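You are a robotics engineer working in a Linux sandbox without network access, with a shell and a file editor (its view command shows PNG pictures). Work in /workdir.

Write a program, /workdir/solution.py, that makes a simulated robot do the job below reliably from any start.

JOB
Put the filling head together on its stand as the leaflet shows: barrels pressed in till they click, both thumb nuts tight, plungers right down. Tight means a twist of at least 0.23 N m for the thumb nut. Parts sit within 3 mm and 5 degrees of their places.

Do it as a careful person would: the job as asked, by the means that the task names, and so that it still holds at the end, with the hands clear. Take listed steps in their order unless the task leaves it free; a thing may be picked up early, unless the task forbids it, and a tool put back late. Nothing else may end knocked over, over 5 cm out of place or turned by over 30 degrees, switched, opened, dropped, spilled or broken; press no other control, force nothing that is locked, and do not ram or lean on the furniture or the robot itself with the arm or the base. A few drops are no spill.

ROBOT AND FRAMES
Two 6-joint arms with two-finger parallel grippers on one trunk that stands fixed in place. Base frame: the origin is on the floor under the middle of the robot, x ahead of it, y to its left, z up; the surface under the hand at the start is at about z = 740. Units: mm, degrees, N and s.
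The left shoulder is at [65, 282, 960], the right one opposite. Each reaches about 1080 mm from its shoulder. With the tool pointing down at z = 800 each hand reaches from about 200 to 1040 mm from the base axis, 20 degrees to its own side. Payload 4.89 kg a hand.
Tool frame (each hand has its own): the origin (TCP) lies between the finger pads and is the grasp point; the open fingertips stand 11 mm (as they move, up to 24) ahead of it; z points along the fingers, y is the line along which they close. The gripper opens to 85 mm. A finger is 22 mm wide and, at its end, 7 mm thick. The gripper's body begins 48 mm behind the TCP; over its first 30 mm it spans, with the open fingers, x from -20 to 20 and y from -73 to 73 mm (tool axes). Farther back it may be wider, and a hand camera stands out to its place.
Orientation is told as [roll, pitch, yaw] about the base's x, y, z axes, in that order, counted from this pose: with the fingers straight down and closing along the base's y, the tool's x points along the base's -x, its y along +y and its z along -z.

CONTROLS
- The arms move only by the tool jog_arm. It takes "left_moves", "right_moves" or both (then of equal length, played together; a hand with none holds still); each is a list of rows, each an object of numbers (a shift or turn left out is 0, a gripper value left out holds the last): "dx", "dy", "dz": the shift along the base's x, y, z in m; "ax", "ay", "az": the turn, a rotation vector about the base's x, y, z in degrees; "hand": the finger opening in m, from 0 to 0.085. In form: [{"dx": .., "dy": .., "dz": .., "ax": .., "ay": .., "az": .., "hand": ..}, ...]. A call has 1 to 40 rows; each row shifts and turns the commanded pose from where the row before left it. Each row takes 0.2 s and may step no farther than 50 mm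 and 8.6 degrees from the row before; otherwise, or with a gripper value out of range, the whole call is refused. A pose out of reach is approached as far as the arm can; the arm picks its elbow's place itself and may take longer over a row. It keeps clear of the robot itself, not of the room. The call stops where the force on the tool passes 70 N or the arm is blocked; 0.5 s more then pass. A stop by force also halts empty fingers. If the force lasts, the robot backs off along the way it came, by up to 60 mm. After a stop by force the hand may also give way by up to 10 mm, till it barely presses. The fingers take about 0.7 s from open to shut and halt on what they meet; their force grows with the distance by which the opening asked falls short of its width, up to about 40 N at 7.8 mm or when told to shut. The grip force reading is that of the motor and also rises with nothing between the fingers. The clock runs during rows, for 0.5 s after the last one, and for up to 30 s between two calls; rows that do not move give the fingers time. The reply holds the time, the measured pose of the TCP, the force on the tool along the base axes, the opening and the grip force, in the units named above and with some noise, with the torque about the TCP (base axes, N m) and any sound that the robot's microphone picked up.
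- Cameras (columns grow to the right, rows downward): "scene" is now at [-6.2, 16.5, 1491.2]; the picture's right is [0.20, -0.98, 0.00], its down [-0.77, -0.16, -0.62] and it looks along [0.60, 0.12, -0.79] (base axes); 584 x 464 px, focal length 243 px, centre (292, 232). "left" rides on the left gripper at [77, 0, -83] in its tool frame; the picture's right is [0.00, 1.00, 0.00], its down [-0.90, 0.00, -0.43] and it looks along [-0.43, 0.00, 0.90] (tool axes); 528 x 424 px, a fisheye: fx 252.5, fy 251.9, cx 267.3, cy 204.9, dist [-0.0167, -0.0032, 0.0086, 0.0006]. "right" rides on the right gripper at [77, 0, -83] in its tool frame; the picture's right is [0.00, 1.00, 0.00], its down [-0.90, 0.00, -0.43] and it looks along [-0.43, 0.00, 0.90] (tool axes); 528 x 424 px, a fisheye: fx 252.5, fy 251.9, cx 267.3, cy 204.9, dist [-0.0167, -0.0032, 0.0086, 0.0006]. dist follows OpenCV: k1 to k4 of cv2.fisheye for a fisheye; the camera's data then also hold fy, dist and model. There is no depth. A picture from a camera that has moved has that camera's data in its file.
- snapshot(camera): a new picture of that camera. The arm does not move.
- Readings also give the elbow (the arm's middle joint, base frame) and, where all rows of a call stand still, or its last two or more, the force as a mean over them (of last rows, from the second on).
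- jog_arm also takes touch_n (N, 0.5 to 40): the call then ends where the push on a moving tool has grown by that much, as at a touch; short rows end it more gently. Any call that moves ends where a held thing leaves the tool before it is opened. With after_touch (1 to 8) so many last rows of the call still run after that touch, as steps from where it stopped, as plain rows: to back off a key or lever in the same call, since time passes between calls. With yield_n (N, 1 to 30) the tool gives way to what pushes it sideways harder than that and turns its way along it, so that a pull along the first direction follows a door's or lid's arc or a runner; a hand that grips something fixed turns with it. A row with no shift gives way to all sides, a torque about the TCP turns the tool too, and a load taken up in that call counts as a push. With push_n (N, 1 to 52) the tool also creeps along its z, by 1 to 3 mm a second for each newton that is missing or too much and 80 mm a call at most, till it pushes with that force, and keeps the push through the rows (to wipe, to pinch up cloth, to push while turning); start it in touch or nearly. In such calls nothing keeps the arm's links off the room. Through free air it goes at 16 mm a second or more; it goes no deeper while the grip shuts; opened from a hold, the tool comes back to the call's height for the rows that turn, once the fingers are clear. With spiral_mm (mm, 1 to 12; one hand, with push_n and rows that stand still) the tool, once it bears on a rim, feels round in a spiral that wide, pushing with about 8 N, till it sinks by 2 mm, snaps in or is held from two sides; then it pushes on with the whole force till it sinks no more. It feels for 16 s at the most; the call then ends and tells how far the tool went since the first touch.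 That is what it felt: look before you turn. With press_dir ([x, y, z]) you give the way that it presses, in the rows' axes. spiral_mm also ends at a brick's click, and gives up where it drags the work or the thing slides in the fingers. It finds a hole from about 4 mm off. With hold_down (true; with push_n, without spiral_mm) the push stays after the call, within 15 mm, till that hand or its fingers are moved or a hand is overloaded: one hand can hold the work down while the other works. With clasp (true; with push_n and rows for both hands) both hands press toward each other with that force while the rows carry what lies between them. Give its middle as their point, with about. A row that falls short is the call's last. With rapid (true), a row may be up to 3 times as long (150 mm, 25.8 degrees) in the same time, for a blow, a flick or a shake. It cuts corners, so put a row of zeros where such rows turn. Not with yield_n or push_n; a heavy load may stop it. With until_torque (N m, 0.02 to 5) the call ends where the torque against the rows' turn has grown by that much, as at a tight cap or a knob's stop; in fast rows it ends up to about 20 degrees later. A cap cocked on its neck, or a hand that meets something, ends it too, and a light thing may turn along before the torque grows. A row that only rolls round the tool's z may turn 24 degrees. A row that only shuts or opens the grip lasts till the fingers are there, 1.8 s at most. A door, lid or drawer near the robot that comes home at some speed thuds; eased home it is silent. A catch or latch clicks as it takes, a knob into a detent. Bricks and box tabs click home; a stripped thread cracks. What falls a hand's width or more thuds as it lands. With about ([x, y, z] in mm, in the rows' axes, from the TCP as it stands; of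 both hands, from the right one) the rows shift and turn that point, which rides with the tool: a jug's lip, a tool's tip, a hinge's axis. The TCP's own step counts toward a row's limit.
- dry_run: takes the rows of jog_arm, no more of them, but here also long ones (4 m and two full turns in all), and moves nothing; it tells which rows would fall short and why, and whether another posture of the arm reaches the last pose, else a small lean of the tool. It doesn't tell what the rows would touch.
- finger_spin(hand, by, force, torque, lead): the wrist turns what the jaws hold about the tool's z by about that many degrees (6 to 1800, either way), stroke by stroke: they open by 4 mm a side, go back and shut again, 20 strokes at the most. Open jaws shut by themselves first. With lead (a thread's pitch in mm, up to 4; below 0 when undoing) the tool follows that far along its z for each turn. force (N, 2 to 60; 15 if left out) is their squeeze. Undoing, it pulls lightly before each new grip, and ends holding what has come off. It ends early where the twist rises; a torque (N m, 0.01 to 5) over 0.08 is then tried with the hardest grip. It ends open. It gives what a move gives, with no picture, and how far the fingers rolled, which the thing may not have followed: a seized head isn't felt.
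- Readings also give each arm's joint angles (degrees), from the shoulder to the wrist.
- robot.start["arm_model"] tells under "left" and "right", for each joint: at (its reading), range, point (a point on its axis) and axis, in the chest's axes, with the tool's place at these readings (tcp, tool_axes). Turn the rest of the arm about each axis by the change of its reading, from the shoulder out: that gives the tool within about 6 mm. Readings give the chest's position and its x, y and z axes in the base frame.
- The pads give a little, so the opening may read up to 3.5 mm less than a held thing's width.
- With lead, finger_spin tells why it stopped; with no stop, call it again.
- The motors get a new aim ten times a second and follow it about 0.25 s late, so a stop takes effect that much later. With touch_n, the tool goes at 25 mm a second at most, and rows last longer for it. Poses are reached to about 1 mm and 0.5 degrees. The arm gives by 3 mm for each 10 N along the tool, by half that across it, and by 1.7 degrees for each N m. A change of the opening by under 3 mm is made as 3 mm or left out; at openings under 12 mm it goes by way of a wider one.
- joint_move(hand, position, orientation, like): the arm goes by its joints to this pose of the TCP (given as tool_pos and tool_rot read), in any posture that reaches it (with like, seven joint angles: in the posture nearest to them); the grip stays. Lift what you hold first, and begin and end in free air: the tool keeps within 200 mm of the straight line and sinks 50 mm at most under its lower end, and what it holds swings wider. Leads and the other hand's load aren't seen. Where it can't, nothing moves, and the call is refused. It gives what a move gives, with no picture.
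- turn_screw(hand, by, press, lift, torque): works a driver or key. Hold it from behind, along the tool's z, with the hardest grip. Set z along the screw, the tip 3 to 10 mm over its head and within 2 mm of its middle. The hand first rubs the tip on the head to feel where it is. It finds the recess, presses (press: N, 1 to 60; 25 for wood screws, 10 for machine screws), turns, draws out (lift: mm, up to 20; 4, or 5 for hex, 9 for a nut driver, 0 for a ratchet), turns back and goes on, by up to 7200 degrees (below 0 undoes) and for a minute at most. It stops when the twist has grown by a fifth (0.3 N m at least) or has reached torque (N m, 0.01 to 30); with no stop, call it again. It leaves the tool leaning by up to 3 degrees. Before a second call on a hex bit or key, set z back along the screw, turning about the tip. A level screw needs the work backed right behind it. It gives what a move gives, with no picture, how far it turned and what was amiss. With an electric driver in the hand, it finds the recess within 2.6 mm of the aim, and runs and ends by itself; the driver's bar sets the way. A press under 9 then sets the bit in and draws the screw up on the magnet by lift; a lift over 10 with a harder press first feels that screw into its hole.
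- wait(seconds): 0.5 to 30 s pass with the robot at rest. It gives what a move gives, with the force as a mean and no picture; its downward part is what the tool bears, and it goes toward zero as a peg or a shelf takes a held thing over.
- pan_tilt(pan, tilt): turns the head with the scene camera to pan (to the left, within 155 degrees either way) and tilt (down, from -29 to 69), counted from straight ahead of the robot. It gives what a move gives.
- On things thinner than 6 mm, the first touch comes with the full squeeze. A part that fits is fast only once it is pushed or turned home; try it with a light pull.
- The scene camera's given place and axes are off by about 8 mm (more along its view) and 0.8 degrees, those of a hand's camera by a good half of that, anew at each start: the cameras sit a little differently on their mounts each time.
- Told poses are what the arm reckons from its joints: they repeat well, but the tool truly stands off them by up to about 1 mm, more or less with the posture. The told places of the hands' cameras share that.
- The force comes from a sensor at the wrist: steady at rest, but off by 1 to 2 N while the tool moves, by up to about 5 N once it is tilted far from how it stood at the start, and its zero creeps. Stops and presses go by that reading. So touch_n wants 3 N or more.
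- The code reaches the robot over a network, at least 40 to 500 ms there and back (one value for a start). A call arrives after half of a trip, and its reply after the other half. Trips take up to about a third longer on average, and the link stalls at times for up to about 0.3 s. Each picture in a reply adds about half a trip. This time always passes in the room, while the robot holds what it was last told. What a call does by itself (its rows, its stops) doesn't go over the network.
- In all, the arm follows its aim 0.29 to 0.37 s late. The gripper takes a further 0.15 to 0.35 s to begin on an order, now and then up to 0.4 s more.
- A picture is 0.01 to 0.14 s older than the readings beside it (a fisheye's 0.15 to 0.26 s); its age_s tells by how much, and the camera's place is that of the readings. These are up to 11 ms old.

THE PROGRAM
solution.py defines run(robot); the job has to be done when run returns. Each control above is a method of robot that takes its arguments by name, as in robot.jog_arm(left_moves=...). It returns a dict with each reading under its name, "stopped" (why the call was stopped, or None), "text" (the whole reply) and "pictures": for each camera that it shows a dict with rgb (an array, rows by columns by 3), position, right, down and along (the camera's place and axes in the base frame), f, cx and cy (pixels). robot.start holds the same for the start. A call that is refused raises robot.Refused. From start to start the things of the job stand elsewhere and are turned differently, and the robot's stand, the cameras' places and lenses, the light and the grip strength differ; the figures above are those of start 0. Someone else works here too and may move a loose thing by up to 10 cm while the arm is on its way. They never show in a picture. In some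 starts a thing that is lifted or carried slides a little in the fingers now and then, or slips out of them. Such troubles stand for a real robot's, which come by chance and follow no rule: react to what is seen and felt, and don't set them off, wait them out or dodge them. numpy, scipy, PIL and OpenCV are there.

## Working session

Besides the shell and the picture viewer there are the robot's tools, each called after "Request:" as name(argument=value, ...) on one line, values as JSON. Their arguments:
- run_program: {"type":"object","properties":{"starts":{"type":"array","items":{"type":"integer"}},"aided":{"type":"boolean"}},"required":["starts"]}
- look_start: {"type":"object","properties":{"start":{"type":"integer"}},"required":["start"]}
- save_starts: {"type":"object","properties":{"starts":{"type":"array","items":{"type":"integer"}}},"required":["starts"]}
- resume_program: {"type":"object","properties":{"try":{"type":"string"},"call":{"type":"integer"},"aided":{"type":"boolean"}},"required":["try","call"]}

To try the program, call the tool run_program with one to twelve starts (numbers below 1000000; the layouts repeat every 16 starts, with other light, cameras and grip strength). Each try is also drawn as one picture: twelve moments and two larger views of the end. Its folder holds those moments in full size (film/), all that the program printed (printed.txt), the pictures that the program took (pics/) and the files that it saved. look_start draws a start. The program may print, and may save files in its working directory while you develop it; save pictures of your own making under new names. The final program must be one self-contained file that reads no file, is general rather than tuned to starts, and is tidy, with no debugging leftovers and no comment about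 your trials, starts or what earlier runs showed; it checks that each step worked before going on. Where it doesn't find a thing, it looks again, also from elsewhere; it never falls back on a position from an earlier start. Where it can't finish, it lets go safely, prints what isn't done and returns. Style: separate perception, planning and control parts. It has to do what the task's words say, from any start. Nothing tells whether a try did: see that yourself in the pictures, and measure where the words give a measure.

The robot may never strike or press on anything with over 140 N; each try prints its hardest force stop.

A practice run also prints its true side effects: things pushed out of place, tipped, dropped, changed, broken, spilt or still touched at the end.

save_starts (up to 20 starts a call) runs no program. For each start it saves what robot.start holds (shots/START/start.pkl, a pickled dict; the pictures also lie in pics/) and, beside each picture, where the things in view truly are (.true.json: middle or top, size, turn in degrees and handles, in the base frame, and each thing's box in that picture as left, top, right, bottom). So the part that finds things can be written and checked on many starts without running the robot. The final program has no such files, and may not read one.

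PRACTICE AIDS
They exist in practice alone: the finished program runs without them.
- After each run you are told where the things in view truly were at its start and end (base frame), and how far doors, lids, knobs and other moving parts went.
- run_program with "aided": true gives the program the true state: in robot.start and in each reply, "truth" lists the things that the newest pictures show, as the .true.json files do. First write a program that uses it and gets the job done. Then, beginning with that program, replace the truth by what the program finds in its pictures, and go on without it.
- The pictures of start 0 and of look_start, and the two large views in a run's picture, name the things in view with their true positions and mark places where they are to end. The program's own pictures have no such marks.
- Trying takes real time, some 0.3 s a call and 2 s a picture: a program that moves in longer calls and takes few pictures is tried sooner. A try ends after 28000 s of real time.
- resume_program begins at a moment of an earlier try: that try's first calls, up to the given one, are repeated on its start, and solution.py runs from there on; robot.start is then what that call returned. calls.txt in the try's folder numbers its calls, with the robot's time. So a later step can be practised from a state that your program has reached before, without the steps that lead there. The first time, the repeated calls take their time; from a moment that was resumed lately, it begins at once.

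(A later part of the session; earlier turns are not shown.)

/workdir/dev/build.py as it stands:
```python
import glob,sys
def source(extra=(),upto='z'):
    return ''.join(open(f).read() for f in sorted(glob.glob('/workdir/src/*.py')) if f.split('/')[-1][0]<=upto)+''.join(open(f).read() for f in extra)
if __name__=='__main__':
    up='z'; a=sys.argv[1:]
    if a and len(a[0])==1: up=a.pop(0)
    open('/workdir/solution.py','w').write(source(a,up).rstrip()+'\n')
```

```bash
cd /workdir; grep -v '^  #' runs/011_start1/log.txt | cut -c1-170 | sed -n '14,95p'
```

```text
fit_upright barrel m0.09 s0.21 moved[2.9 0.8 2.6] 1.8deg err[-42.7 -4.5 34.6] tilt 1.8/88 (0.3s)
find_parts barrel [57 264 12]93; [93 84 11]90; [63 201 11]90 (5.1s)
find_parts thumb nut [-199 -183 8]0; [-77 -180 8]0 (3.6s)
next_pick === nozzle left direct=True at[-193 204 14] slant55 w28.0 open44.0 lean34 camz-0.8 lift1 (1.5s)
fit_again nozzle m0.88 s0.69 moved[-0.1 -0.3 -0.0] 0.9deg err[-0.3 -0.7 -0.3] tilt 89.5/89 (0.2s)
fit_held nozzle m0.83 s0.62 moved[1.1 0.1 -0.2] 0.3deg err[1.5 -0.7 -0.3] tilt 0.6/1 (0.3s)
line_up short2 az-15 (0.6s)
lower True part-seat [0.9 -0.2 2.1] (0.0s)
fit_upright nozzle m0.77 s0.67 moved[0.1 -0.0 0.3] 0.2deg err[0.5 -0.3 0.4] tilt 0.2/0 (0.0s)
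next_pick === nozzle left direct=True at[-2 162 11] slant65 w28.0 open44.0 lean15 camz0.9 lift1 (1.7s)
fit_again nozzle m0.89 s0.61 moved[0.7 0.1 -0.0] 0.9deg err[1.6 -0.0 -0.4] tilt 79.7/78 (0.2s)
fit_held nozzle m0.71 s0.70 moved[-0.3 0.2 -0.7] 0.9deg err[0.1 -0.7 -1.5] tilt 0.6/2 (0.3s)
line_up short12 az-45 (1.1s)
lower True part-seat [0.5 0.7 11.5] (0.0s)
fit_upright nozzle m0.84 s0.66 moved[-0.4 -0.2 -1.2] 0.8deg err[-0.1 -0.5 -1.1] tilt 0.8/0 (0.0s)
next_pick === nozzle left direct=False at[93 141 14] slant90 w16.0 open32.0 lean1 camz0.0 lift1 (0.2s)
fit_again nozzle m0.87 s0.63 moved[-0.1 0.4 -0.0] 0.2deg err[0.1 0.1 -0.3] tilt 89.5/89 (0.3s)
laying_out [-264 16 45] (2.5s)
fit_upright nozzle m0.00 s0.23 moved[-0.0 0.2 -1.6] 0.4deg err[0.3 41.9 -1.5] tilt 0.4/0 (0.0s)
find_parts nozzle [-256 -2 14]90 (1.1s)
next_pick === nozzle right direct=True at[-256 -2 14] slant55 w28.0 open44.0 lean35 camz-0.8 lift1 (1.0s)
fit_again nozzle m0.87 s0.61 moved[-0.1 0.2 -0.0] 0.9deg err[0.6 0.3 -0.3] tilt 89.5/89 (0.2s)
fit_held nozzle m0.84 s0.59 moved[0.2 0.4 -0.4] 1.2deg err[1.5 1.5 0.6] tilt 0.9/1 (0.4s)
line_up short8 az60 (0.6s)
lower True part-seat [0.3 0.6 9.1] (0.0s)
fit_upright nozzle m0.84 s0.43 moved[0.2 0.1 0.2] 1.0deg err[0.5 -0.2 0.3] tilt 1.0/0 (0.0s)
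next_pick === barrel left direct=True at[57 264 12] slant55 w22.0 open38.0 lean38 camz-0.8 lift1 (0.5s)
fit_again barrel m0.83 s0.58 moved[-0.9 0.0 -0.0] 0.4deg err[0.0 -0.2 -0.0] tilt 92.9/88 (0.2s)
fit_held barrel m0.95 s0.65 moved[1.1 -0.3 0.3] 1.4deg err[1.1 -0.7 0.0] tilt 1.2/180 (0.2s)
line_up short0 az-15 (0.5s)
lower True part-seat [0.6 -0.4 1.3] (0.0s)
fit_upright barrel m0.88 s0.62 moved[0.2 0.3 -0.2] 0.0deg err[0.5 0.0 -0.2] tilt 0.0/180 (0.0s)
next_pick === barrel left direct=True at[63 201 11] slant55 w22.0 open38.0 lean35 camz-0.8 lift1 (0.4s)
fit_again barrel m0.84 s0.67 moved[4.0 -3.6 0.0] 0.7deg err[0.3 -0.3 -0.2] tilt 90.0/90 (0.2s)
fit_held barrel m0.96 s0.64 moved[0.9 0.0 0.1] 1.4deg err[1.0 -0.1 -0.0] tilt 1.6/0 (0.2s)
line_up short0 az0 (1.2s)
lower True part-seat [-1.8 1.0 1.3] (0.0s)
fit_upright barrel m0.90 s0.66 moved[0.2 0.0 0.3] 0.6deg err[0.5 -0.3 0.3] tilt 0.6/0 (0.0s)
next_pick === barrel left direct=False at[93 84 11] slant90 w22.0 open38.0 lean10 camz-1.0 lift1 (1.1s)
fit_again barrel m0.79 s0.60 moved[-0.8 -0.3 -0.0] 0.7deg err[-0.4 -0.4 -0.2] tilt 90.0/90 (0.2s)
laying_out [-223 207 29] (0.4s)
fit_upright barrel m0.00 s0.00 moved[0.0 0.0 0.0] 0.0deg err[10.4 170.7 -73.9] tilt 0.0/180 (0.0s)
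fit_upright barrel m0.00 s0.00 moved[0.0 0.0 0.0] 0.0deg err[217.4 14.7 33.1] tilt 0.0/90 (0.0s)
fit_upright barrel m0.00 s0.09 moved[0.2 0.1 2.2] 0.2deg err[217.7 58.7 35.3] tilt 0.2/90 (0.0s)
fit_upright barrel m0.00 s0.00 moved[0.0 0.0 0.0] 0.0deg err[0.3 41.7 0.1] tilt 0.0/180 (0.0s)
find_parts barrel [-207 200 11]90 (0.6s)
next_pick === barrel left direct=True at[-207 200 11] slant55 w22.0 open38.0 lean35 camz-0.8 lift1 (0.1s)
fit_again barrel m0.83 s0.64 moved[0.1 -0.3 -0.0] 0.3deg err[0.7 -0.4 -0.2] tilt 90.0/90 (0.2s)
fit_held barrel m0.94 s0.60 moved[0.8 -0.2 -0.4] 1.6deg err[1.4 -0.3 -0.4] tilt 1.8/180 (0.2s)
line_up short0 az-15 (0.4s)
lower True part-seat [0.6 -0.7 1.1] (0.0s)
fit_upright barrel m0.90 s0.63 moved[0.5 0.0 -0.3] 0.3deg err[0.8 -0.3 -0.2] tilt 0.3/180 (0.0s)
next_pick === guide plate left direct=True at[-120 0 20] slant0 w36.0 open52.0 lean0 camz0.0 lift1 (0.1s)
fit_again guide plate m0.79 s0.47 moved[0.0 -0.3 -0.0] 0.0deg err[0.3 -0.4 -0.3] tilt 0.5/0 (0.2s)
fit_held guide plate m0.67 s0.58 moved[0.1 -1.6 -4.0] 0.1deg err[0.6 -2.3 0.1] tilt 0.1/0 (0.3s)
line_up None (0.5s)
laying_out [-302 300 29] (0.3s)
!!! Mishap: the guide plate slipped out of the left hand.
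fit_upright guide plate m0.13 s0.12 moved[0.7 -0.7 0.5] 1.0deg err[-31.0 22.1 7.5] tilt 1.0/32 (0.1s)
fit_upright guide plate m0.00 s0.00 moved[0.0 0.0 0.0] 0.0deg err[88.3 22.7 131.1] tilt 0.0/32 (0.0s)
find_parts guide plate  (34.9s)
fit_upright guide plate m0.14 s0.09 moved[-0.0 -0.6 -0.9] 0.7deg err[-31.7 22.1 6.1] tilt 0.7/32 (0.2s)
fit_upright guide plate m0.10 s0.22 moved[-0.5 -0.7 -2.3] 0.6deg err[87.9 22.0 128.7] tilt 0.6/32 (0.2s)
find_parts guide plate  (132.1s)
fit_upright guide plate m0.14 s0.09 moved[-0.0 -0.6 -0.9] 0.7deg err[-31.7 22.1 6.1] tilt 0.7/32 (0.2s)
fit_upright guide plate m0.10 s0.22 moved[-0.5 -0.7 -2.3] 0.6deg err[87.9 22.0 128.7] tilt 0.6/32 (0.2s)
find_parts guide plate [270 -170 4]0 (128.8s)
next_pick None (0.0s)
fit_upright guide plate m0.00 s0.00 moved[0.0 0.0 0.0] 0.0deg err[-31.7 22.7 7.1] tilt 0.0/32 (0.0s)
fit_upright guide plate m0.00 s0.00 moved[0.0 0.0 0.0] 0.0deg err[88.3 22.7 131.1] tilt 0.0/32 (0.0s)
find_parts guide plate  (0.4s)
fit_upright guide plate m0.15 s0.14 moved[1.2 1.2 -2.9] 0.9deg err[-30.4 23.9 4.1] tilt 0.9/32 (0.2s)
fit_upright guide plate m0.09 s0.22 moved[-0.9 -0.7 -2.1] 0.7deg err[87.5 22.0 128.9] tilt 0.7/32 (0.2s)
find_parts guide plate  (144.8s)
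fit_upright guide plate m0.15 s0.14 moved[1.2 1.2 -2.9] 0.9deg err[-30.4 23.9 4.1] tilt 0.9/32 (0.2s)
fit_upright guide plate m0.09 s0.22 moved[-0.9 -0.7 -2.1] 0.7deg err[87.5 22.0 128.9] tilt 0.7/32 (0.3s)
find_parts guide plate [274 -167 4]0 (146.1s)
!!! Mishap: no guide plate can be gripped.
next_pick None (0.0s)
fit_upright guide plate m0.00 s0.00 moved[0.0 0.0 0.0] 0.0deg err[-31.7 22.7 7.1] tilt 0.0/32 (0.0s)
fit_upright guide plate m0.00 s0.00 moved[0.0 0.0 0.0] 0.0deg err[88.3 22.7 131.1] tilt 0.0/32 (0.0s)
find_parts guide plate  (0.5s)
```

```bash
cd /workdir; n=$(grep -n 'next_pick === guide' runs/011_start1/log.txt | head -1 | cut -d: -f1); sed -n "$n,+28p" runs/011_start1/log.txt | cut -c1-260; echo; sed -n '/next_pick === guide/,$p' runs/011_start0/log.txt | cut -c1-230 | head -100
```

```text
next_pick === guide plate left direct=True at[-120 0 20] slant0 w36.0 open52.0 lean0 camz0.0 lift1 (0.1s)
  #206 t632 l jog 23  [506.6 15.7 826.2] F[0 -0 -1] w52.5  
  #207 snap left
fit_again guide plate m0.79 s0.47 moved[0.0 -0.3 -0.0] 0.0deg err[0.3 -0.4 -0.3] tilt 0.5/0 (0.2s)
  #208 t634 l jog 3  [504.5 14.6 825.0] F[-0 0 -0] w52.5  
  #209 t636 l jog 3  [505.3 14.6 825.4] F[0 -0 -0] w52.5  
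  #210 t638 l jog 3  [505.4 15.4 825.3] F[0 -0 0] w52.5  
  #211 t640 l jog 10 {'touch_n': 5.0} [504.3 15.0 786.6] F[-0 0 -0] w52.5  
  #212 t643 l jog 7 {'touch_n': 5.0} [504.5 14.9 780.0] F[0 0 -0] w52.5  
  #213 t645 l jog 3  [504.5 14.9 780.2] F[-0 1 1] w36.0  
  #214 t648 l jog 11 {'touch_n': 10} [504.8 14.8 825.2] F[0 0 -1] w36.0  
  #215 t657 l jog 40  [610.3 15.4 942.8] F[0 0 -2] w36.0  
  #216 t659 l jog 6  [623.7 14.5 942.6] F[0 -0 -2] w36.0  
  #217 snap left
fit_held guide plate m0.67 s0.58 moved[0.1 -1.6 -4.0] 0.1deg err[0.6 -2.3 0.1] tilt 0.1/0 (0.3s)
line_up None (0.5s)
laying_out [-302 300 29] (0.3s)
  #218 t664 l jog 38  [579.0 59.9 965.9] F[0 -0 -0] w0.0 stopped in row 11 (left hand): the held thing left the tool; the commanded pose is now the measured one ['heard: thud']
!!! Mishap: the guide plate slipped out of the left hand.
  #219 t666 l jog 8  [579.1 59.7 966.0] F[0 -0 -1] w0.0  
  #220 t669 l jog 10 {'touch_n': 15} [578.9 59.7 1005.9] F[0 -0 -0] w0.0  
  #221 t672 l jog 7  [578.2 33.3 899.2] F[0 -0 -0] w0.0  
  #222 snap left
  #223 t676 l jog 12  [577.4 133.9 880.4] F[1 1 -1] w0.0  
  #224 snap left
  #225 t680 l jog 14  [514.2 93.7 880.6] F[2 0 -0] w0.0  
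  #226 snap left
fit_upright guide plate m0.13 s0.12 moved[0.7 -0.7 0.5] 1.0deg err[-31.0 22.1 7.5] tilt 1.0/32 (0.1s)
fit_upright guide plate m0.00 s0.00 moved[0.0 0.0 0.0] 0.0deg err[88.3 22.7 131.1] tilt 0.0/32 (0.0s)

next_pick === guide plate left direct=True at[-120 -0 20] slant0 w36.0 open52.0 lean1 camz0.0 lift1 (0.1s)
  #186 t594 l jog 24  [504.7 65.2 826.6] F[0 -0 -0] w52.5  
  #187 snap left
fit_again guide plate m0.63 s0.48 moved[-0.4 0.4 -0.0] 0.0deg err[0.0 0.2 -0.3] tilt 0.5/0 (0.3s)
  #188 t597 l jog 3  [504.8 65.1 824.7] F[-0 -0 -0] w52.5  
  #189 t599 l jog 3  [503.8 65.9 825.1] F[-0 -0 -1] w52.5  
  #190 t600 l jog 3  [503.9 64.7 824.8] F[0 0 0] w52.5  
  #191 t604 l jog 10 {'touch_n': 5.0} [504.0 66.0 788.1] F[-0 -0 -0] w52.5  
  #192 t606 l jog 8 {'touch_n': 5.0} [504.0 64.9 779.9] F[-0 -1 -0] w52.5  
  #193 t609 l jog 3  [504.0 64.9 779.9] F[-0 -1 -0] w35.9  
  #194 t612 l jog 11 {'touch_n': 10} [504.3 64.8 825.0] F[-0 -0 -2] w35.9  
  #195 t621 l jog 40  [609.5 64.8 942.7] F[-0 -0 -2] w35.9  
  #196 t623 l jog 6  [623.6 64.6 942.5] F[-0 -0 -2] w35.9  
  #197 snap left
fit_held guide plate m0.61 s0.59 moved[0.4 0.0 -0.6] 0.2deg err[1.3 -0.7 -1.3] tilt 0.4/1 (0.3s)
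  #198 t626 l jog 3  [623.5 65.6 943.1] F[-0 -0 -2] w35.9  
  #199 t628 l jog 3  [623.5 65.5 942.6] F[-0 -0 -2] w35.9  
  #200 t629 l jog 3  [623.3 65.6 942.1] F[-1 -1 -2] w35.9  
line_up short0 az-101 (0.5s)
  #201 t631 l jog 5 {'touch_n': 5.0} [623.5 64.9 932.5] F[0 -0 -2] w35.9  
  #202 t638 l jog 26 {'touch_n': 5.0} [624.0 64.8 904.2] F[-0 0 -0] w35.9  
lower True part-seat [0.4 -0.5 -0.6] (0.0s)
  #203 t639 l jog 14 {'touch_n': 8} [624.0 64.8 904.2] F[0 -1 -0] w35.9 stopped in row 5 (left hand): the force on the tool changed by as much as was asked; the commanded pose now lies on the row's line, as far along as the tool g
  #204 t642 l jog 3  [624.0 64.8 904.2] F[-0 -0 -0] w40.3  
  #205 t645 l jog 11 {'touch_n': 10} [623.8 65.1 949.0] F[0 -0 -0] w40.3  
  #206 snap left
fit_upright guide plate m0.79 s0.72 moved[0.4 -0.3 -0.7] 0.3deg err[0.8 -0.4 -0.7] tilt 0.3/0 (0.0s)
next_pick === thumb nut left direct=True at[-206 -25 8] slant0 w28.0 open44.0 lean0 camz0.0 lift1 (0.6s)
  #207 t654 l jog 32  [419.3 39.7 811.9] F[-0 -0 -0] w44.5  
  #208 snap left
fit_again thumb nut m0.71 s0.57 moved[-0.4 0.1 -0.0] 0.0deg err[0.0 0.0 0.5] tilt 0.0/0 (0.2s)
  #209 t657 l jog 3  [417.3 40.5 812.7] F[-1 -0 -1] w44.5  
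  #210 t659 l jog 3  [417.5 39.5 812.6] F[-0 -0 -0] w44.5  
  #211 t660 l jog 3  [418.5 40.3 812.8] F[0 0 -0] w44.5  
  #212 t663 l jog 10 {'touch_n': 5.0} [417.5 40.2 775.0] F[0 -0 -0] w44.5  
  #213 t666 l jog 7 {'touch_n': 5.0} [417.6 40.1 767.8] F[-0 -0 -0] w44.5  
  #214 t668 l jog 3  [417.7 40.1 767.9] F[-0 0 -0] w28.1  
  #215 t671 l jog 11 {'touch_n': 10} [417.5 40.5 812.6] F[-0 0 -1] w28.1  
  #216 t679 l jog 33  [623.1 -29.2 945.8] F[-0 -0 -1] w28.1  
  #217 snap left
fit_held thumb nut m0.70 s0.43 moved[0.4 -0.1 -0.8] 2.2deg err[1.0 -0.4 -1.4] tilt 1.9/0 (0.2s)
  #218 t682 l jog 3  [622.6 -29.3 946.8] F[-0 -0 -1] w28.1  
  #219 t683 l jog 3  [622.6 -29.3 946.7] F[0 -0 -1] w28.1  
  #220 t685 l jog 3  [623.6 -27.8 946.3] F[-0 -0 -1] w28.1  
line_up short0 az-15 (0.4s)
  #221 t687 l jog 5 {'touch_n': 5.0} [623.5 -28.0 936.3] F[-0 -0 -1] w28.1  
  #222 t691 l jog 15 {'touch_n': 5.0} [623.6 -28.9 921.1] F[0 -0 -0] w28.1 stopped in row 15 (left hand): the force on the tool changed by as much as was asked; the commanded pose now lies on the row's line, as far along as the to
lower True part-seat [0.8 -0.0 4.5] (0.0s)
  #223 t760 l fin 0 {'hand': 'left', 'by': 1800, 'lead': 1.25, 'torque': 0.4} [623.3 -28.9 916.6] F[-0 -0 -0] w42.1  ['fingers rolled: 1060.0', 'strokes: 7']
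  #224 t807 l fin 0 {'hand': 'left', 'by': 1800, 'lead': 1.25, 'torque': 0.4} [623.7 -29.4 916.3] F[-0 -0 -1] w42.4 the twist at the wrist rose to the torque asked for ['fingers rolled: 381.0', 'strokes: 5']
  #225 t810 l jog 3  [623.7 -29.4 916.3] F[-0 -0 -1] w47.3  
  #226 t813 l jog 11 {'touch_n': 10} [622.3 -28.9 961.4] F[-0 -0 -0] w47.3  
  #227 snap left
fit_upright thumb nut m0.75 s0.56 moved[1.2 -0.5 -1.5] 1.3deg err[1.6 -0.6 -1.0] tilt 1.3/0 (0.0s)
next_pick === thumb nut left direct=True at[-78 -231 8] slant0 w28.0 open44.0 lean0 camz0.0 lift1 (0.6s)
  #228 t820 l jog 16  [545.6 -165.7 812.6] F[-0 0 -1] w44.5  
  #229 snap left
fit_again thumb nut m0.78 s0.43 moved[0.4 -0.2 -0.0] 0.0deg err[1.1 -0.4 0.5] tilt 0.0/0 (0.2s)
  #230 t822 l jog 3  [546.6 -166.5 812.6] F[-0 -0 -0] w44.5  
  #231 t824 l jog 3  [546.7 -166.6 812.6] F[-0 -0 -1] w44.5  
  #232 t825 l jog 3  [546.6 -165.5 813.4] F[-0 -0 -1] w44.5  
  #233 t828 l jog 10 {'touch_n': 5.0} [546.6 -166.5 775.0] F[-0 0 -0] w44.5  
  #234 t831 l jog 7 {'touch_n': 5.0} [546.5 -166.6 768.3] F[-0 -0 -0] w44.5  
  #235 t833 l jog 3  [546.5 -166.6 768.4] F[-0 -0 -0] w27.3  
  #236 t836 l jog 11 {'touch_n': 10} [547.0 -166.6 812.8] F[-0 -0 -1] w27.3  
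  #237 t844 l jog 34  [624.4 159.2 946.4] F[-0 -0 -1] w27.3  
  #238 snap left
fit_held thumb nut m0.69 s0.40 moved[-0.3 0.2 0.1] 3.0deg err[0.3 -0.5 -0.4] tilt 2.9/1 (0.2s)
  #239 t847 l jog 3  [623.1 158.4 946.1] F[-0 -0 -1] w27.3  
  #240 snap left
fit_held thumb nut m0.70 s0.46 moved[0.0 0.1 -0.0] 0.1deg err[0.9 0.3 -0.8] tilt 0.2/3 (0.2s)
  #241 t850 l jog 3  [624.2 158.5 946.0] F[0 0 -1] w27.3  
  #242 t851 l jog 3  [624.1 159.3 946.7] F[-0 -0 -2] w27.3  
  #243 t853 l jog 3  [623.1 159.2 946.7] F[-0 -0 -1] w27.3  
line_up short0 az-15 (0.7s)
  #244 t855 l jog 5 {'touch_n': 5.0} [622.9 159.1 935.7] F[0 -0 -1] w27.3  
  #245 t858 l jog 14 {'touch_n': 5.0} [623.5 158.8 921.6] F[0 0 0] w27.3 stopped in row 13 (left hand): the force on the tool changed by as much as was asked; the commanded pose now lies on the row's line, as far along as the tool
lower True part-seat [-0.1 -0.0 5.2] (0.0s)
  #246 t925 l fin 0 {'hand': 'left', 'by': 1800, 'lead': 1.25, 'torque': 0.4} [622.6 159.2 917.9] F[-0 -0 -0] w41.1  ['fingers rolled: 1050.0', 'strokes: 7']
  #247 t975 l fin 0 {'hand': 'left', 'by': 1800, 'lead': 1.25, 'torque': 0.4} [623.7 159.2 915.9] F[-0 -0 -0] w41.1 the twist at the wrist rose to the torque asked for ['fingers rolled: 406.0', 'strokes: 5']
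  #248 t977 l jog 3  [623.6 159.2 915.9] F[-0 -0 -0] w45.2  
  #249 t980 l jog 11 {'touch_n': 10} [621.9 159.8 961.3] F[-0 -0 -0] w45.2  
  #250 snap left
fit_upright thumb nut m0.72 s0.54 moved[0.6 0.8 -1.0] 1.2deg err[1.0 0.7 -0.5] tilt 1.2/0 (0.0s)
next_pick === plunger left direct=True at[10 -171 63] slant0 w22.0 open38.0 lean0 camz0.0 lift1 (0.7s)
  #251 t987 l jog 19  [633.5 -105.3 909.9] F[0 0 -0] w38.5  
  #252 snap left
fit_again plunger m0.82 s0.59 moved[-0.6 0.4 -0.0] 0.0deg err[0.0 0.0 0.1] tilt 0.4/0 (0.2s)
  #253 t990 l jog 3  [633.6 -105.3 909.8] F[-0 0 0] w38.5  
  #254 t992 l jog 3  [632.5 -105.3 910.9] F[0 -0 -0] w38.5  
  #255 t993 l jog 3  [633.8 -106.0 909.7] F[-0 0 -0] w38.5  
  #256 t996 l jog 10 {'touch_n': 5.0} [632.8 -106.3 872.2] F[0 -0 0] w38.5  
  #257 t999 l jog 7 {'touch_n': 5.0} [632.8 -105.6 865.4] F[-0 -0 -1] w38.5  
  #258 t1001 l jog 3  [632.8 -105.6 865.5] F[-0 0 -0] w22.1  
  #259 t1004 l jog 11 {'touch_n': 10} [633.2 -105.6 910.3] F[-0 0 -1] w22.1  
  #260 t1012 l jog 34  [623.2 64.6 1031.8] F[-0 -0 -1] w22.1  
  #261 snap left
fit_held plunger m0.81 s0.50 moved[1.4 -0.4 -1.1] 0.5deg err[1.8 -0.0 -0.7] tilt 0.5/1 (0.2s)
  #262 t1015 l jog 3  [622.9 65.6 1032.7] F[0 -0 -1] w22.1  
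  #263 t1016 l jog 3  [623.4 64.5 1032.8] F[-0 0 -0] w22.1  
```

```bash
cd /workdir; grep -n -B3 -A12 "barrel isn't where" runs/011_start2/log.txt | cut -c1-200 | grep -v '  #'; sed -n '/next_pick === plunger/,$p' runs/011_start2/log.txt | cut -c1-240 | head -105
```

```text
226-fit_again barrel m0.00 s0.08 moved[-1.2 -0.9 -0.0] 0.9deg err[-84.8 17.0 3.1] tilt 95.1/90 (0.2s)
227:!!! The barrel isn't where it was; looking for it.
234-fit_upright barrel m0.00 s0.14 moved[0.7 0.3 -1.5] 1.1deg err[43.4 -8.3 31.4] tilt 1.1/90 (0.0s)
235-fit_upright barrel m0.00 s0.18 moved[-0.9 -0.8 2.2] 2.0deg err[41.7 34.5 35.1] tilt 2.0/90 (0.1s)
236-fit_upright barrel m0.07 s0.08 moved[-0.5 0.1 0.9] 0.6deg err[-80.0 -21.5 33.8] tilt 0.6/90 (0.1s)
237-fit_upright barrel m0.00 s0.00 moved[0.0 0.0 0.0] 0.0deg err[0.1 -41.6 -0.1] tilt 0.0/0 (0.0s)
238-fit_upright barrel m0.00 s0.00 moved[0.0 0.0 0.0] 0.0deg err[-0.1 42.4 -0.1] tilt 0.0/0 (0.0s)
239-find_parts barrel [90 281 11]90 (1.0s)
next_pick === plunger right direct=True at[10 -259 63] slant0 w22.0 open38.0 lean1 camz0.0 lift1 (0.8s)
  #311 t1097 r jog 25  [734.8 -244.1 910.1] F[0 0 -0] w38.4  
  #312 snap right
fit_again plunger m0.82 s0.44 moved[-0.5 -1.4 -0.0] 0.0deg err[0.2 -1.1 -0.0] tilt 0.6/0 (0.2s)
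  #313 t1099 r jog 3  [734.1 -245.1 911.0] F[0 0 -0] w38.4  
  #314 t1101 r jog 3  [734.1 -245.2 911.0] F[0 0 -0] w38.4  
  #315 t1102 r jog 3  [733.8 -245.0 910.0] F[0 0 -0] w38.4  
  #316 t1105 r jog 10 {'touch_n': 5.0} [734.6 -245.2 872.8] F[0 0 -0] w38.4  
  #317 t1108 r jog 7 {'touch_n': 5.0} [734.8 -244.9 865.9] F[0 0 0] w38.4  
  #318 t1110 r jog 3  [734.9 -244.9 866.0] F[1 -0 0] w22.0  
  #319 t1113 r jog 11 {'touch_n': 10} [734.7 -244.9 910.7] F[0 -0 -1] w22.0  
  #320 t1121 r jog 34  [724.9 15.6 1032.7] F[0 -0 -0] w22.0  
  #321 snap right
fit_held plunger m0.79 s0.40 moved[-0.2 -0.5 0.7] 0.6deg err[1.1 1.3 0.4] tilt 0.6/1 (0.2s)
  #322 t1123 r jog 3  [724.7 14.4 1031.1] F[0 -0 -1] w22.0  
  #323 t1125 r jog 3  [723.7 15.3 1031.1] F[0 0 -1] w22.0  
  #324 t1126 r jog 3  [724.7 15.4 1031.0] F[0 0 -1] w22.0  
line_up short0 az39 (0.4s)
  #325 t1129 r jog 5 {'touch_n': 5.0} [724.9 15.5 1020.5] F[0 0 -0] w22.0  
  #326 t1131 r jog 9 {'touch_n': 5.0} [724.6 15.3 1013.9] F[0 0 -0] w22.0  
  #327 t1138 r jog 26 {'touch_n': 5.0} [724.7 15.7 943.7] F[0 0 -1] w22.0  
  #328 t1140 r jog 8 {'touch_n': 5.0} [724.8 15.8 937.8] F[0 0 1] w22.0  
lower True part-seat [0.5 0.7 0.6] (0.0s)
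  #329 t1143 r jog 19 {'touch_n': 14.0} [725.0 15.8 937.8] F[0 0 1] w22.0 stopped in row 9 (right hand): the force on the tool changed by as much as was asked; the commanded pose now lies on the row's line, as far along as the tool got 
  #330 t1145 r jog 3  [725.0 15.8 937.3] F[0 0 -0] w27.2  
  #331 t1148 r jog 11 {'touch_n': 10} [724.4 16.1 982.2] F[1 0 -1] w27.2  
  #332 snap right
fit_upright plunger m0.81 s0.58 moved[-0.2 0.3 -0.6] 0.2deg err[-0.2 0.7 -0.7] tilt 0.2/0 (0.0s)
next_pick === plunger right direct=True at[10 -215 62] slant0 w22.0 open38.0 lean0 camz0.0 lift1 (0.9s)
  #333 t1155 r jog 21  [734.8 -200.2 910.2] F[0 -0 0] w38.0  
  #334 snap right
fit_again plunger m0.80 s0.51 moved[-0.7 -0.5 -0.0] 0.0deg err[-0.1 -0.2 -0.6] tilt 0.0/0 (0.2s)
  #335 t1159 r jog 10 {'touch_n': 5.0} [735.2 -200.0 872.0] F[1 0 0] w38.0  
  #336 t1161 r jog 7 {'touch_n': 5.0} [735.0 -200.1 865.4] F[0 0 0] w38.0  
  #337 t1163 r jog 3  [735.1 -201.1 865.6] F[1 0 0] w22.0  
  #338 t1167 r jog 11 {'touch_n': 10} [734.5 -201.1 909.9] F[0 0 -1] w22.0  
  #339 t1176 r jog 40  [727.0 -27.0 1057.6] F[0 -0 -1] w22.0  
  #340 t1178 r jog 4  [727.1 -26.4 1033.0] F[0 0 -0] w22.0  
  #341 snap right
fit_held plunger m0.82 s0.39 moved[0.7 0.6 -0.9] 0.2deg err[0.5 0.8 -1.1] tilt 0.4/0 (0.3s)
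  #342 t1180 r jog 3  [725.1 -26.5 1033.0] F[0 0 -0] w22.0  
  #343 t1182 r jog 3  [725.2 -26.4 1032.8] F[0 0 -0] w22.0  
  #344 t1183 r jog 3  [725.1 -27.4 1032.9] F[0 0 -0] w22.0  
line_up short0 az-170 (0.5s)
  #345 t1185 r jog 5 {'touch_n': 5.0} [725.2 -27.4 1022.1] F[0 0 -0] w22.0  
  #346 t1188 r jog 8 {'touch_n': 5.0} [724.9 -27.2 1015.8] F[1 1 1] w22.0  
  #347 t1194 r jog 26 {'touch_n': 5.0} [725.0 -27.1 945.8] F[1 0 -0] w22.0  
  #348 t1197 r jog 8 {'touch_n': 5.0} [725.3 -26.8 939.2] F[0 0 -1] w22.0  
lower True part-seat [0.1 0.1 0.2] (0.0s)
  #349 t1199 r jog 19 {'touch_n': 14.0} [725.1 -26.7 937.6] F[0 0 1] w22.0 stopped in row 9 (right hand): the force on the tool changed by as much as was asked; the commanded pose now lies on the row's line, as far along as the tool got 
  #350 t1201 r jog 3  [724.6 -26.9 937.4] F[0 0 0] w27.2  
  #351 t1204 r jog 11 {'touch_n': 10} [724.7 -26.9 982.4] F[0 0 -0] w27.2  
  #352 snap right
fit_upright plunger m0.79 s0.61 moved[-0.4 0.7 -1.4] 0.5deg err[0.7 1.0 -1.5] tilt 0.5/0 (0.1s)
next_pick === plunger right direct=True at[10 -171 63] slant0 w22.0 open38.0 lean0 camz0.0 lift1 (0.5s)
  #353 t1212 r jog 24  [735.1 -156.3 910.6] F[0 0 0] w38.0  
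  #354 snap right
fit_again plunger m0.81 s0.46 moved[-0.3 -0.1 -0.0] 0.0deg err[0.2 0.5 -0.1] tilt 0.3/0 (0.2s)
  #355 t1214 r jog 3  [735.0 -156.3 910.6] F[0 0 0] w38.0  
  #356 t1216 r jog 3  [735.0 -156.3 910.6] F[0 0 0] w38.0  
  #357 t1217 r jog 3  [734.9 -155.6 911.3] F[0 -0 -0] w38.0  
  #358 t1220 r jog 10 {'touch_n': 5.0} [735.0 -155.5 872.5] F[0 0 0] w38.0  
  #359 t1223 r jog 7 {'touch_n': 5.0} [735.0 -156.4 866.5] F[0 0 0] w38.0  
  #360 t1225 r jog 3  [735.1 -156.4 866.7] F[0 0 -0] w22.0  
  #361 t1228 r jog 11 {'touch_n': 10} [735.0 -156.3 911.6] F[0 -0 -1] w22.0  
  #362 t1238 r jog 40  [725.5 58.9 1056.7] F[0 -0 -1] w22.0  
  #363 t1240 r jog 6  [725.6 58.4 1030.3] F[0 0 -0] w22.0  
  #364 snap right
fit_held plunger m0.83 s0.43 moved[1.3 0.7 -1.4] 0.3deg err[0.5 1.2 -1.9] tilt 0.5/0 (0.2s)
  #365 t1242 r jog 3  [724.3 57.1 1034.5] F[0 0 -1] w22.0  
  #366 snap right
fit_held plunger m0.84 s0.46 moved[0.7 0.4 -0.7] 0.5deg err[1.4 1.7 -2.4] tilt 0.3/1 (0.2s)
  #367 t1245 r jog 3  [724.3 57.1 1034.4] F[0 0 -0] w22.0  
  #368 t1246 r jog 3  [723.8 56.4 1035.3] F[1 0 -1] w22.0  
  #369 t1248 r jog 3  [723.8 56.4 1035.1] F[0 0 -1] w22.0  
line_up short0 az-156 (1.1s)
  #370 t1250 r jog 5 {'touch_n': 5.0} [724.7 56.3 1023.2] F[0 0 -0] w22.0  
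  #371 t1253 r jog 8 {'touch_n': 5.0} [724.5 56.2 1018.8] F[0 0 4] w22.0  
  #372 t1270 r jog 2 {'push_n': 10, 'spiral_mm': 4, 'press_dir': [0, 0, -1]} [723.6 56.5 1017.3] F[1 -0 7] w21.6  ['the right tool went since the first touch: [-0.8, 0.4, -1.4]']
  #373 t1272 r jog 3 {'touch_n': 5.0} [723.6 56.2 1017.3] F[1 0 7] w21.6  
  #374 t1273 r jog 26 {'touch_n': 5.0} [724.0 56.2 1017.4] F[0 0 1] w21.6 stopped in row 3 (right hand): the force on the tool changed by as much as was asked; the commanded pose now lies on the row's line, as far along as the tool got 
  #375 t1291 r jog 2 {'push_n': 10, 'spiral_mm': 4, 'press_dir': [0, 0, -1]} [723.5 56.9 1016.0] F[0 -1 8] w21.2  ['the right tool went since the first touch: [0.1, 0.4, -1.3]']
  #376 t1292 r jog 25 {'touch_n': 5.0} [723.6 57.3 1016.0] F[0 0 1] w21.2 stopped in row 3 (right hand): the force on the tool changed by as much as was asked; the commanded pose now lies on the row's line, as far along as the tool got 
  #377 t1310 r jog 2 {'push_n': 10, 'spiral_mm': 4, 'press_dir': [0, 0, -1]} [723.1 57.6 1015.1] F[0 -2 8] w21.6  ['the right tool went since the first touch: [-0.3, 0.6, -0.8]']
lower False part-seat [-0.6 0.5 74.3] (0.1s)
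!!! The plunger didn't go in; lining it up again.
  #378 t1312 r jog 7 {'touch_n': 15} [723.1 58.8 1029.9] F[0 0 -1] w21.6  
  #379 t1314 r jog 5  [724.2 56.7 1034.6] F[0 1 -1] w21.6  
  #380 snap right
fit_held plunger m0.85 s0.39 moved[0.3 0.8 0.5] 2.7deg err[3.3 4.4 -5.8] tilt 2.5/4 (0.3s)
  #381 t1317 r jog 3  [722.1 53.6 1035.1] F[0 0 -1] w21.6  
  #382 snap right
fit_held plunger m0.85 s0.42 moved[-0.5 -0.7 0.7] 0.1deg err[3.0 3.5 -4.4] tilt 0.3/1 (0.2s)
  #383 t1319 r jog 3  [722.2 54.7 1032.9] F[0 0 -1] w21.6  
  #384 t1321 r jog 3  [722.2 54.1 1033.7] F[0 0 -1] w21.6  
  #385 t1322 r jog 3  [722.2 54.0 1033.7] F[0 0 -1] w21.6  
line_up short0 az51 (0.7s)
  #386 t1324 r jog 5 {'touch_n': 5.0} [722.2 53.7 1022.2] F[0 0 -0] w21.6  
  #387 t1327 r jog 8 {'touch_n': 5.0} [722.3 54.0 1015.5] F[0 0 -0] w21.6  
  #388 t1328 r jog 26 {'touch_n': 5.0} [722.2 53.8 1015.3] F[0 0 1] w21.6 stopped in row 3 (right hand): the force on the tool changed by as much as was asked; the commanded pose now lies on the row's line, as far along as the tool got 
  #389 t1346 r jog 2 {'push_n': 10, 'spiral_mm': 4, 'press_dir': [0, 0, -1]} [722.4 55.1 1014.4] F[-0 -1 7] w21.6  ['the right tool went since the first touch: [0.2, 1.3, -0.8]']
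  #390 t1348 r jog 25 {'touch_n': 5.0} [722.6 55.2 1014.4] F[0 0 1] w21.2 stopped in row 3 (right hand): the force on the tool changed by as much as was asked; the commanded pose now lies on the row's line, as far along as the tool got 
  #391 t1365 r jog 2 {'push_n': 10, 'spiral_mm': 4, 'press_dir': [0, 0, -1]} [722.7 55.8 1013.1] F[-0 -1 7] w21.6  ['the right tool went since the first touch: [-0.1, 0.7, -1.0]']
  #392 t1367 r jog 25 {'touch_n': 5.0} [722.5 55.6 1013.2] F[0 -0 0] w21.6 stopped in row 3 (right hand): the force on the tool changed by as much as was asked; the commanded pose now lies on the row's line, as far along as the tool got 
  #393 t1384 r jog 2 {'push_n': 10, 'spiral_mm': 4, 'press_dir': [0, 0, -1]} [722.7 56.7 1012.1] F[1 -1 6] w21.2  ['the right tool went since the first touch: [0.1, 0.9, -1.0]']
```

```bash
cd /workdir; cat dev/lib.py dev/par.sh dev/t_parts.py dev/ed.py; sed -n '/#393 /,$p' runs/011_start2/log.txt | grep -v '  #' | cut -c1-150 | head -64
```

```text
import sys,pickle,glob,json,time,os
sys.path.insert(0,'/workdir/dev')
import build
open('/workdir/tmp/sol.py','w').write(build.source())
sys.path.insert(0,'/workdir/tmp')
from sol import *
import sol
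np.set_printoptions(precision=2,suppress=True,linewidth=170)
def tool_of(rep,h): return Pose(rep[h+'_tool_pos'],Rotation.from_euler('xyz',rep[h+'_tool_rot'],degrees=True).as_matrix()@TOOL_DOWN)
def truths(i):
    T=[]
    for f in glob.glob(f'/workdir/shots/{i%16}/pics/*.true.json'):
        for t in json.load(open(f))['things']:
            if not any(t['name']==u['name'] and t['centre']==u['centre'] for u in T): T.append(t)
    return T
def true_station(i):
    t=[t for t in truths(i) if t['name']=='guide plate'][0]
    return Pose([t['centre'][0]+120,t['centre'][1],740])
def survey(i,ks=range(7),with_start=True):
    d=pickle.load(open(glob.glob(f'/workdir/runs/0[01][09]_start{i}/survey.pkl')[0],'rb')); s=d['start']
    cams={h:Camera(s['pictures'][h],tool_of(s,h)) for h in('left','right')}
    V0=[View(cams[h],s['pictures'][h],tool_of(s,h),85) for h in cams]
    V=[View(cams[x['h']],x['pic'],tool_of(x['rep'],x['h']),85) for x in d['shots'] if x['k'] in ks]
    T=truths(i)
    for x in d['shots']:
        for t in x['truth']:
            if not any(t['name']==u['name'] and norm(np.subtract(t['centre'],u['centre']))<3 for u in T): T.append(t)
    return s,cams,V0,V,T
def calibrated(i,ks=range(7)):
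    s,cams,V0,V,T=survey(i,ks); st,m=pickle.load(open(f'/workdir/tmp/cal{i}_7.pkl','rb'))
    for h,c in cams.items(): c.mount,c.arm_error=m[h]
    return s,cams,V0,V,T,st
def canvas(v,k=2): return cv2.resize(np.clip(v.rgb[:,:,::-1],0,255).astype(np.uint8),None,fx=k,fy=k,interpolation=cv2.INTER_CUBIC)
def dots(im,px,k,col=(0,0,255),r=1):
    for p in px:
        if np.all(np.abs(p)<2000): cv2.circle(im,(int((p[0]+.5)*k),int((p[1]+.5)*k)),r,col,-1)
def sheet(ims,cols,out='/workdir/tmp/a.png'):
    h=max(i.shape[0] for i in ims); w=max(i.shape[1] for i in ims)
    ims=[cv2.copyMakeBorder(i,0,h-i.shape[0],0,w-i.shape[1],0) for i in ims]
    while len(ims)%cols: ims.append(np.zeros_like(ims[0]))
    cv2.imwrite(out,np.vstack([np.hstack(ims[i:i+cols]) for i in range(0,len(ims),cols)]))
NAME={'nozzle':'filling nozzle','barrel':'dosing barrel','guide plate':'guide plate','thumb nut':'thumb nut','plunger':'dosing plunger'}
def crop(v,k,poses,size=130,mask=True,extra=12):
    c=poses[0].p; px=v.project(c); r=252*(k.skin[:,2].max()+extra if k is not PLATE else 125)/norm(c-v.pose.p); h=size/2
    M=np.float32([[h/r,0,h-px[0]*h/r],[0,h/r,h-px[1]*h/r]])
    out=[cv2.warpAffine(np.clip(v.rgb[:,:,::-1],0,255).astype(np.uint8),M,(size,size),flags=cv2.INTER_CUBIC)]
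    if mask: out.append(cv2.warpAffine(np.dstack([v.colour(k)*200]*3).astype(np.uint8),M,(size,size)))
    for im in out:
        for q,col in zip(poses,((0,0,255),(0,255,255),(255,0,255))):
            S=placed(k.solids,q); P=v.project(visible_edges(S,v.pose.p,S,2)[0]); dots(im,P@M[:,:2].T+M[:,2]-.5,1,col,0)
    return out
def scene_of(i):
    sc=pickle.load(open(f'/workdir/tmp/scene{i}.pkl','rb'))
    for p in sc.parts: p.kind=[k for k in KINDS if k.name==p.kind][0]
    return sc
#!/bin/bash
# par.sh script [args]: runs it on layouts 0-7 and 8-15 in parallel
export OMP_NUM_THREADS=1; cd /workdir
python3 "$@" 0 1 2 3 4 5 6 7 > tmp/o1.txt 2>&1 & sleep 2; python3 "$@" 8 9 10 11 12 13 14 15 > tmp/o2.txt 2>&1; wait; cat tmp/o1.txt tmp/o2.txt
from lib import *
for i in map(int,sys.argv[2:]):
    s,cams,V0,V,T,st=calibrated(i,eval(sys.argv[1])); t=time.time(); V=V0+V
    sc=Scene(st); find_surroundings(sc,V); t1=time.time(); line=f'{i}:'
    for k in (PLATE,PLUNGER,NOZZLE,BARREL,NUT):
        n=len(k.seats); ps=find_parts(k,sc,V,n+(k not in(PLATE,PLUNGER))); sc.parts+=ps[:n]
        def err(pose):
            tt=min([t for t in T if t['name']==NAME[k.name]],key=lambda t:norm(pose.p-t['centre'])); e=pose.p-st.p+true_station(i).p-tt['centre']
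            a=angle(pose.axis,Z); return e,(min(abs(a-tt['tilt']),abs(180-a-tt['tilt'])) if k in(BARREL,NUT) else abs(a-tt['tilt']))
        E=[err(p.pose) for p in ps[:n]]
        line+=f" {k.name[:2]}{max([norm(e) for e,a in E],default=0):.1f}/{max([a for e,a in E],default=0):.0f}"+(' MISSING' if len(ps)<n else ' EXTRA' if len(ps)>n else '')
    t2=time.time(); find_clutter(sc,V)
    print(line,'t',round(t2-t1),flush=True)
    for p in sc.parts: p.kind=p.kind.name
    pickle.dump(sc,open(f'tmp/scene{i}.pkl','wb'))
def sub(f,a,b,n=1):
    f=f if '/' in f else __import__('glob').glob(f'/workdir/src/{f}_*.py')[0]
    s=open(f).read(); assert a in s,(f,a); open(f,'w').write(s.replace(a,b,n))
def between(f,a,b,new):
    f=f if '/' in f else __import__('glob').glob(f'/workdir/src/{f}_*.py')[0]
    s=open(f).read(); i=s.index(a); j=s.index(b,i+1) if b else len(s); open(f,'w').write(s[:i]+new+s[j:])
lower False part-seat [0.6 1.8 72.6] (0.1s)
!!! The plunger didn't go in; lining it up again.
fit_held plunger m0.84 s0.32 moved[2.6 1.9 0.3] 0.5deg err[7.6 7.3 -6.7] tilt 0.4/5 (0.3s)
fit_held plunger m0.84 s0.34 moved[-1.1 -1.1 0.2] 1.4deg err[7.0 6.1 -7.3] tilt 1.6/6 (0.3s)
line_up short0 az58 (0.8s)
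lower True part-seat [-9.1 -9.5 -23.4] (0.1s)
fit_upright plunger m0.00 s0.18 moved[-0.5 0.0 -1.4] 0.1deg err[24.4 15.4 27.5] tilt 0.1/4 (0.0s)
fit_upright plunger m0.00 s0.18 moved[-0.0 -0.3 0.2] 0.7deg err[-0.1 41.0 0.1] tilt 0.7/0 (0.1s)
!!! The plunger isn't home yet.
fit_upright plunger m0.00 s0.07 moved[0.2 0.6 -0.4] 0.6deg err[11.8 -216.0 -72.5] tilt 0.6/0 (0.1s)
fit_upright plunger m0.00 s0.13 moved[-1.1 0.7 1.8] 0.8deg err[10.3 -171.9 -70.3] tilt 0.8/0 (0.1s)
fit_upright plunger m0.04 s0.18 moved[1.8 0.7 0.4] 0.7deg err[13.1 -128.0 -71.6] tilt 0.7/0 (0.1s)
fit_upright plunger m0.02 s0.20 moved[0.2 -0.6 0.1] 0.3deg err[0.2 40.7 0.0] tilt 0.3/0 (0.1s)
find_parts plunger [-44 -17 147]79 (1.2s)
next_pick === plunger right direct=True at[-44 -17 147] slant55 w22.0 open28.0 lean31 camz-0.8 lift1 (0.5s)
fit_again plunger m0.74 s0.20 moved[11.3 -3.4 -0.0] 12.9deg err[-32.1 21.5 12.4] tilt 79.3/0 (0.2s)
!!! The fingers didn't get a good hold of the plunger; looking again.
fit_upright plunger m0.10 s0.13 moved[0.4 -0.0 2.0] 0.3deg err[11.9 -216.6 -70.1] tilt 0.3/0 (0.0s)
fit_upright plunger m0.00 s0.15 moved[-0.6 -0.4 -1.1] 0.1deg err[10.8 -173.0 -73.2] tilt 0.1/0 (0.0s)
fit_upright plunger m0.01 s0.20 moved[0.9 -0.0 0.7] 1.3deg err[12.3 -128.6 -71.4] tilt 1.3/0 (0.1s)
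fit_upright plunger m0.00 s0.12 moved[-0.6 0.2 80.8] 0.7deg err[-0.6 41.5 80.7] tilt 0.7/0 (0.1s)
find_parts plunger [21 4 143]76 (1.3s)
next_pick === plunger right direct=True at[21 4 143] slant45 w22.0 open38.0 lean37 camz-0.7 lift1 (0.6s)
fit_again plunger m0.78 s0.24 moved[3.9 8.2 -0.0] 10.3deg err[24.7 11.3 7.6] tilt 76.5/0 (0.2s)
!!! The fingers didn't get a good hold of the plunger; looking again.
fit_upright plunger m0.10 s0.09 moved[0.3 0.0 0.3] 0.3deg err[11.8 -216.6 -71.8] tilt 0.3/0 (0.0s)
fit_upright plunger m0.00 s0.13 moved[1.4 -0.9 0.7] 1.5deg err[12.9 -173.5 -71.4] tilt 1.5/0 (0.1s)
fit_upright plunger m0.00 s0.17 moved[0.5 -0.4 0.7] 0.7deg err[11.8 -129.0 -71.4] tilt 0.7/0 (0.1s)
fit_upright plunger m0.00 s0.10 moved[-0.3 0.1 0.5] 0.2deg err[-0.4 41.5 0.4] tilt 0.2/0 (0.1s)
find_parts plunger [21 4 143]76 (1.2s)
next_pick === plunger right direct=True at[21 4 143] slant55 w22.0 open38.0 lean29 camz-0.8 lift1 (0.5s)
fit_again plunger m0.74 s0.19 moved[3.3 7.9 -0.0] 8.7deg err[24.1 11.6 8.0] tilt 76.5/0 (0.2s)
!!! The fingers didn't get a good hold of the plunger; looking again.
fit_upright plunger m0.00 s0.11 moved[-0.0 0.0 -1.0] 0.0deg err[11.5 -216.6 -73.1] tilt 0.0/0 (0.1s)
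fit_upright plunger m0.00 s0.09 moved[0.3 0.2 0.8] 0.1deg err[11.8 -172.5 -71.3] tilt 0.1/0 (0.1s)
fit_upright plunger m0.03 s0.15 moved[1.3 0.5 0.1] 0.9deg err[12.6 -128.1 -72.0] tilt 0.9/0 (0.1s)
fit_upright plunger m0.00 s0.20 moved[-1.3 -0.2 -0.2] 0.7deg err[23.6 15.1 28.7] tilt 0.7/4 (0.1s)
find_parts plunger  (1.0s)
fit_upright plunger m0.00 s0.13 moved[-0.1 0.4 0.2] 0.5deg err[11.4 -216.2 -71.9] tilt 0.5/0 (0.1s)
fit_upright plunger m0.00 s0.11 moved[-0.4 0.6 2.0] 1.1deg err[11.1 -172.0 -70.1] tilt 1.1/0 (0.2s)
fit_upright plunger m0.02 s0.18 moved[1.7 -0.2 -1.0] 1.4deg err[13.0 -128.8 -73.1] tilt 1.4/0 (0.2s)
fit_upright plunger m0.00 s0.25 moved[0.7 0.2 -2.0] 0.5deg err[25.6 15.6 26.9] tilt 0.5/4 (0.3s)
find_parts plunger [-3 -20 157]90 (4.4s)
next_pick None (0.4s)
fit_upright plunger m0.00 s0.03 moved[0.4 0.1 0.0] 0.3deg err[12.0 -216.5 -72.1] tilt 0.3/0 (0.0s)
fit_upright plunger m0.00 s0.09 moved[0.3 0.2 0.8] 0.1deg err[11.7 -172.4 -71.3] tilt 0.1/0 (0.1s)
fit_upright plunger m0.02 s0.16 moved[0.9 -0.1 0.7] 0.3deg err[12.2 -128.7 -71.4] tilt 0.3/0 (0.1s)
fit_upright plunger m0.00 s0.26 moved[-0.4 0.2 72.1] 0.9deg err[-0.4 41.6 72.0] tilt 0.9/0 (0.1s)
find_parts plunger [27 27 157]88 (1.1s)
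!!! Mishap: no plunger can be gripped.
next_pick === plunger left direct=True at[27 27 157] slant65 w22.0 open38.0 lean25 camz-0.9 lift1 (0.1s)
fit_again plunger m0.70 s0.16 moved[1.9 -5.9 -0.0] 7.3deg err[29.2 20.9 22.3] tilt 88.3/0 (0.2s)
!!! The plunger isn't where it was; looking for it.
fit_upright plunger m0.00 s0.14 moved[-0.2 -0.1 -0.0] 0.3deg err[11.3 -216.7 -72.1] tilt 0.3/0 (0.1s)
fit_upright plunger m0.00 s0.08 moved[1.8 0.5 0.2] 1.2deg err[13.3 -172.2 -71.9] tilt 1.2/0 (0.0s)
fit_upright plunger m0.03 s0.16 moved[-0.1 0.6 -0.5] 0.4deg err[11.2 -128.0 -72.6] tilt 0.4/0 (0.1s)
fit_upright plunger m0.00 s0.26 moved[-0.4 -0.0 71.4] 0.5deg err[-0.4 41.3 71.3] tilt 0.5/0 (0.1s)
find_parts plunger [27 26 157]88 (1.1s)
next_pick === plunger left direct=True at[27 26 157] slant35 w22.0 open38.0 lean53 camz-0.6 lift1 (0.1s)
fit_again plunger m0.80 s0.30 moved[0.2 -0.5 0.0] 0.3deg err[27.4 24.9 22.3] tilt 88.3/0 (0.2s)
!!! Mishap: the plunger is caught.
laying_out [-265 -168 25] (0.3s)
!!! Mishap: the plunger slipped out of the left hand.
fit_upright plunger m0.00 s0.00 moved[0.0 0.0 0.0] 0.0deg err[11.5 -216.6 -72.1] tilt 0.0/0 (0.0s)
```

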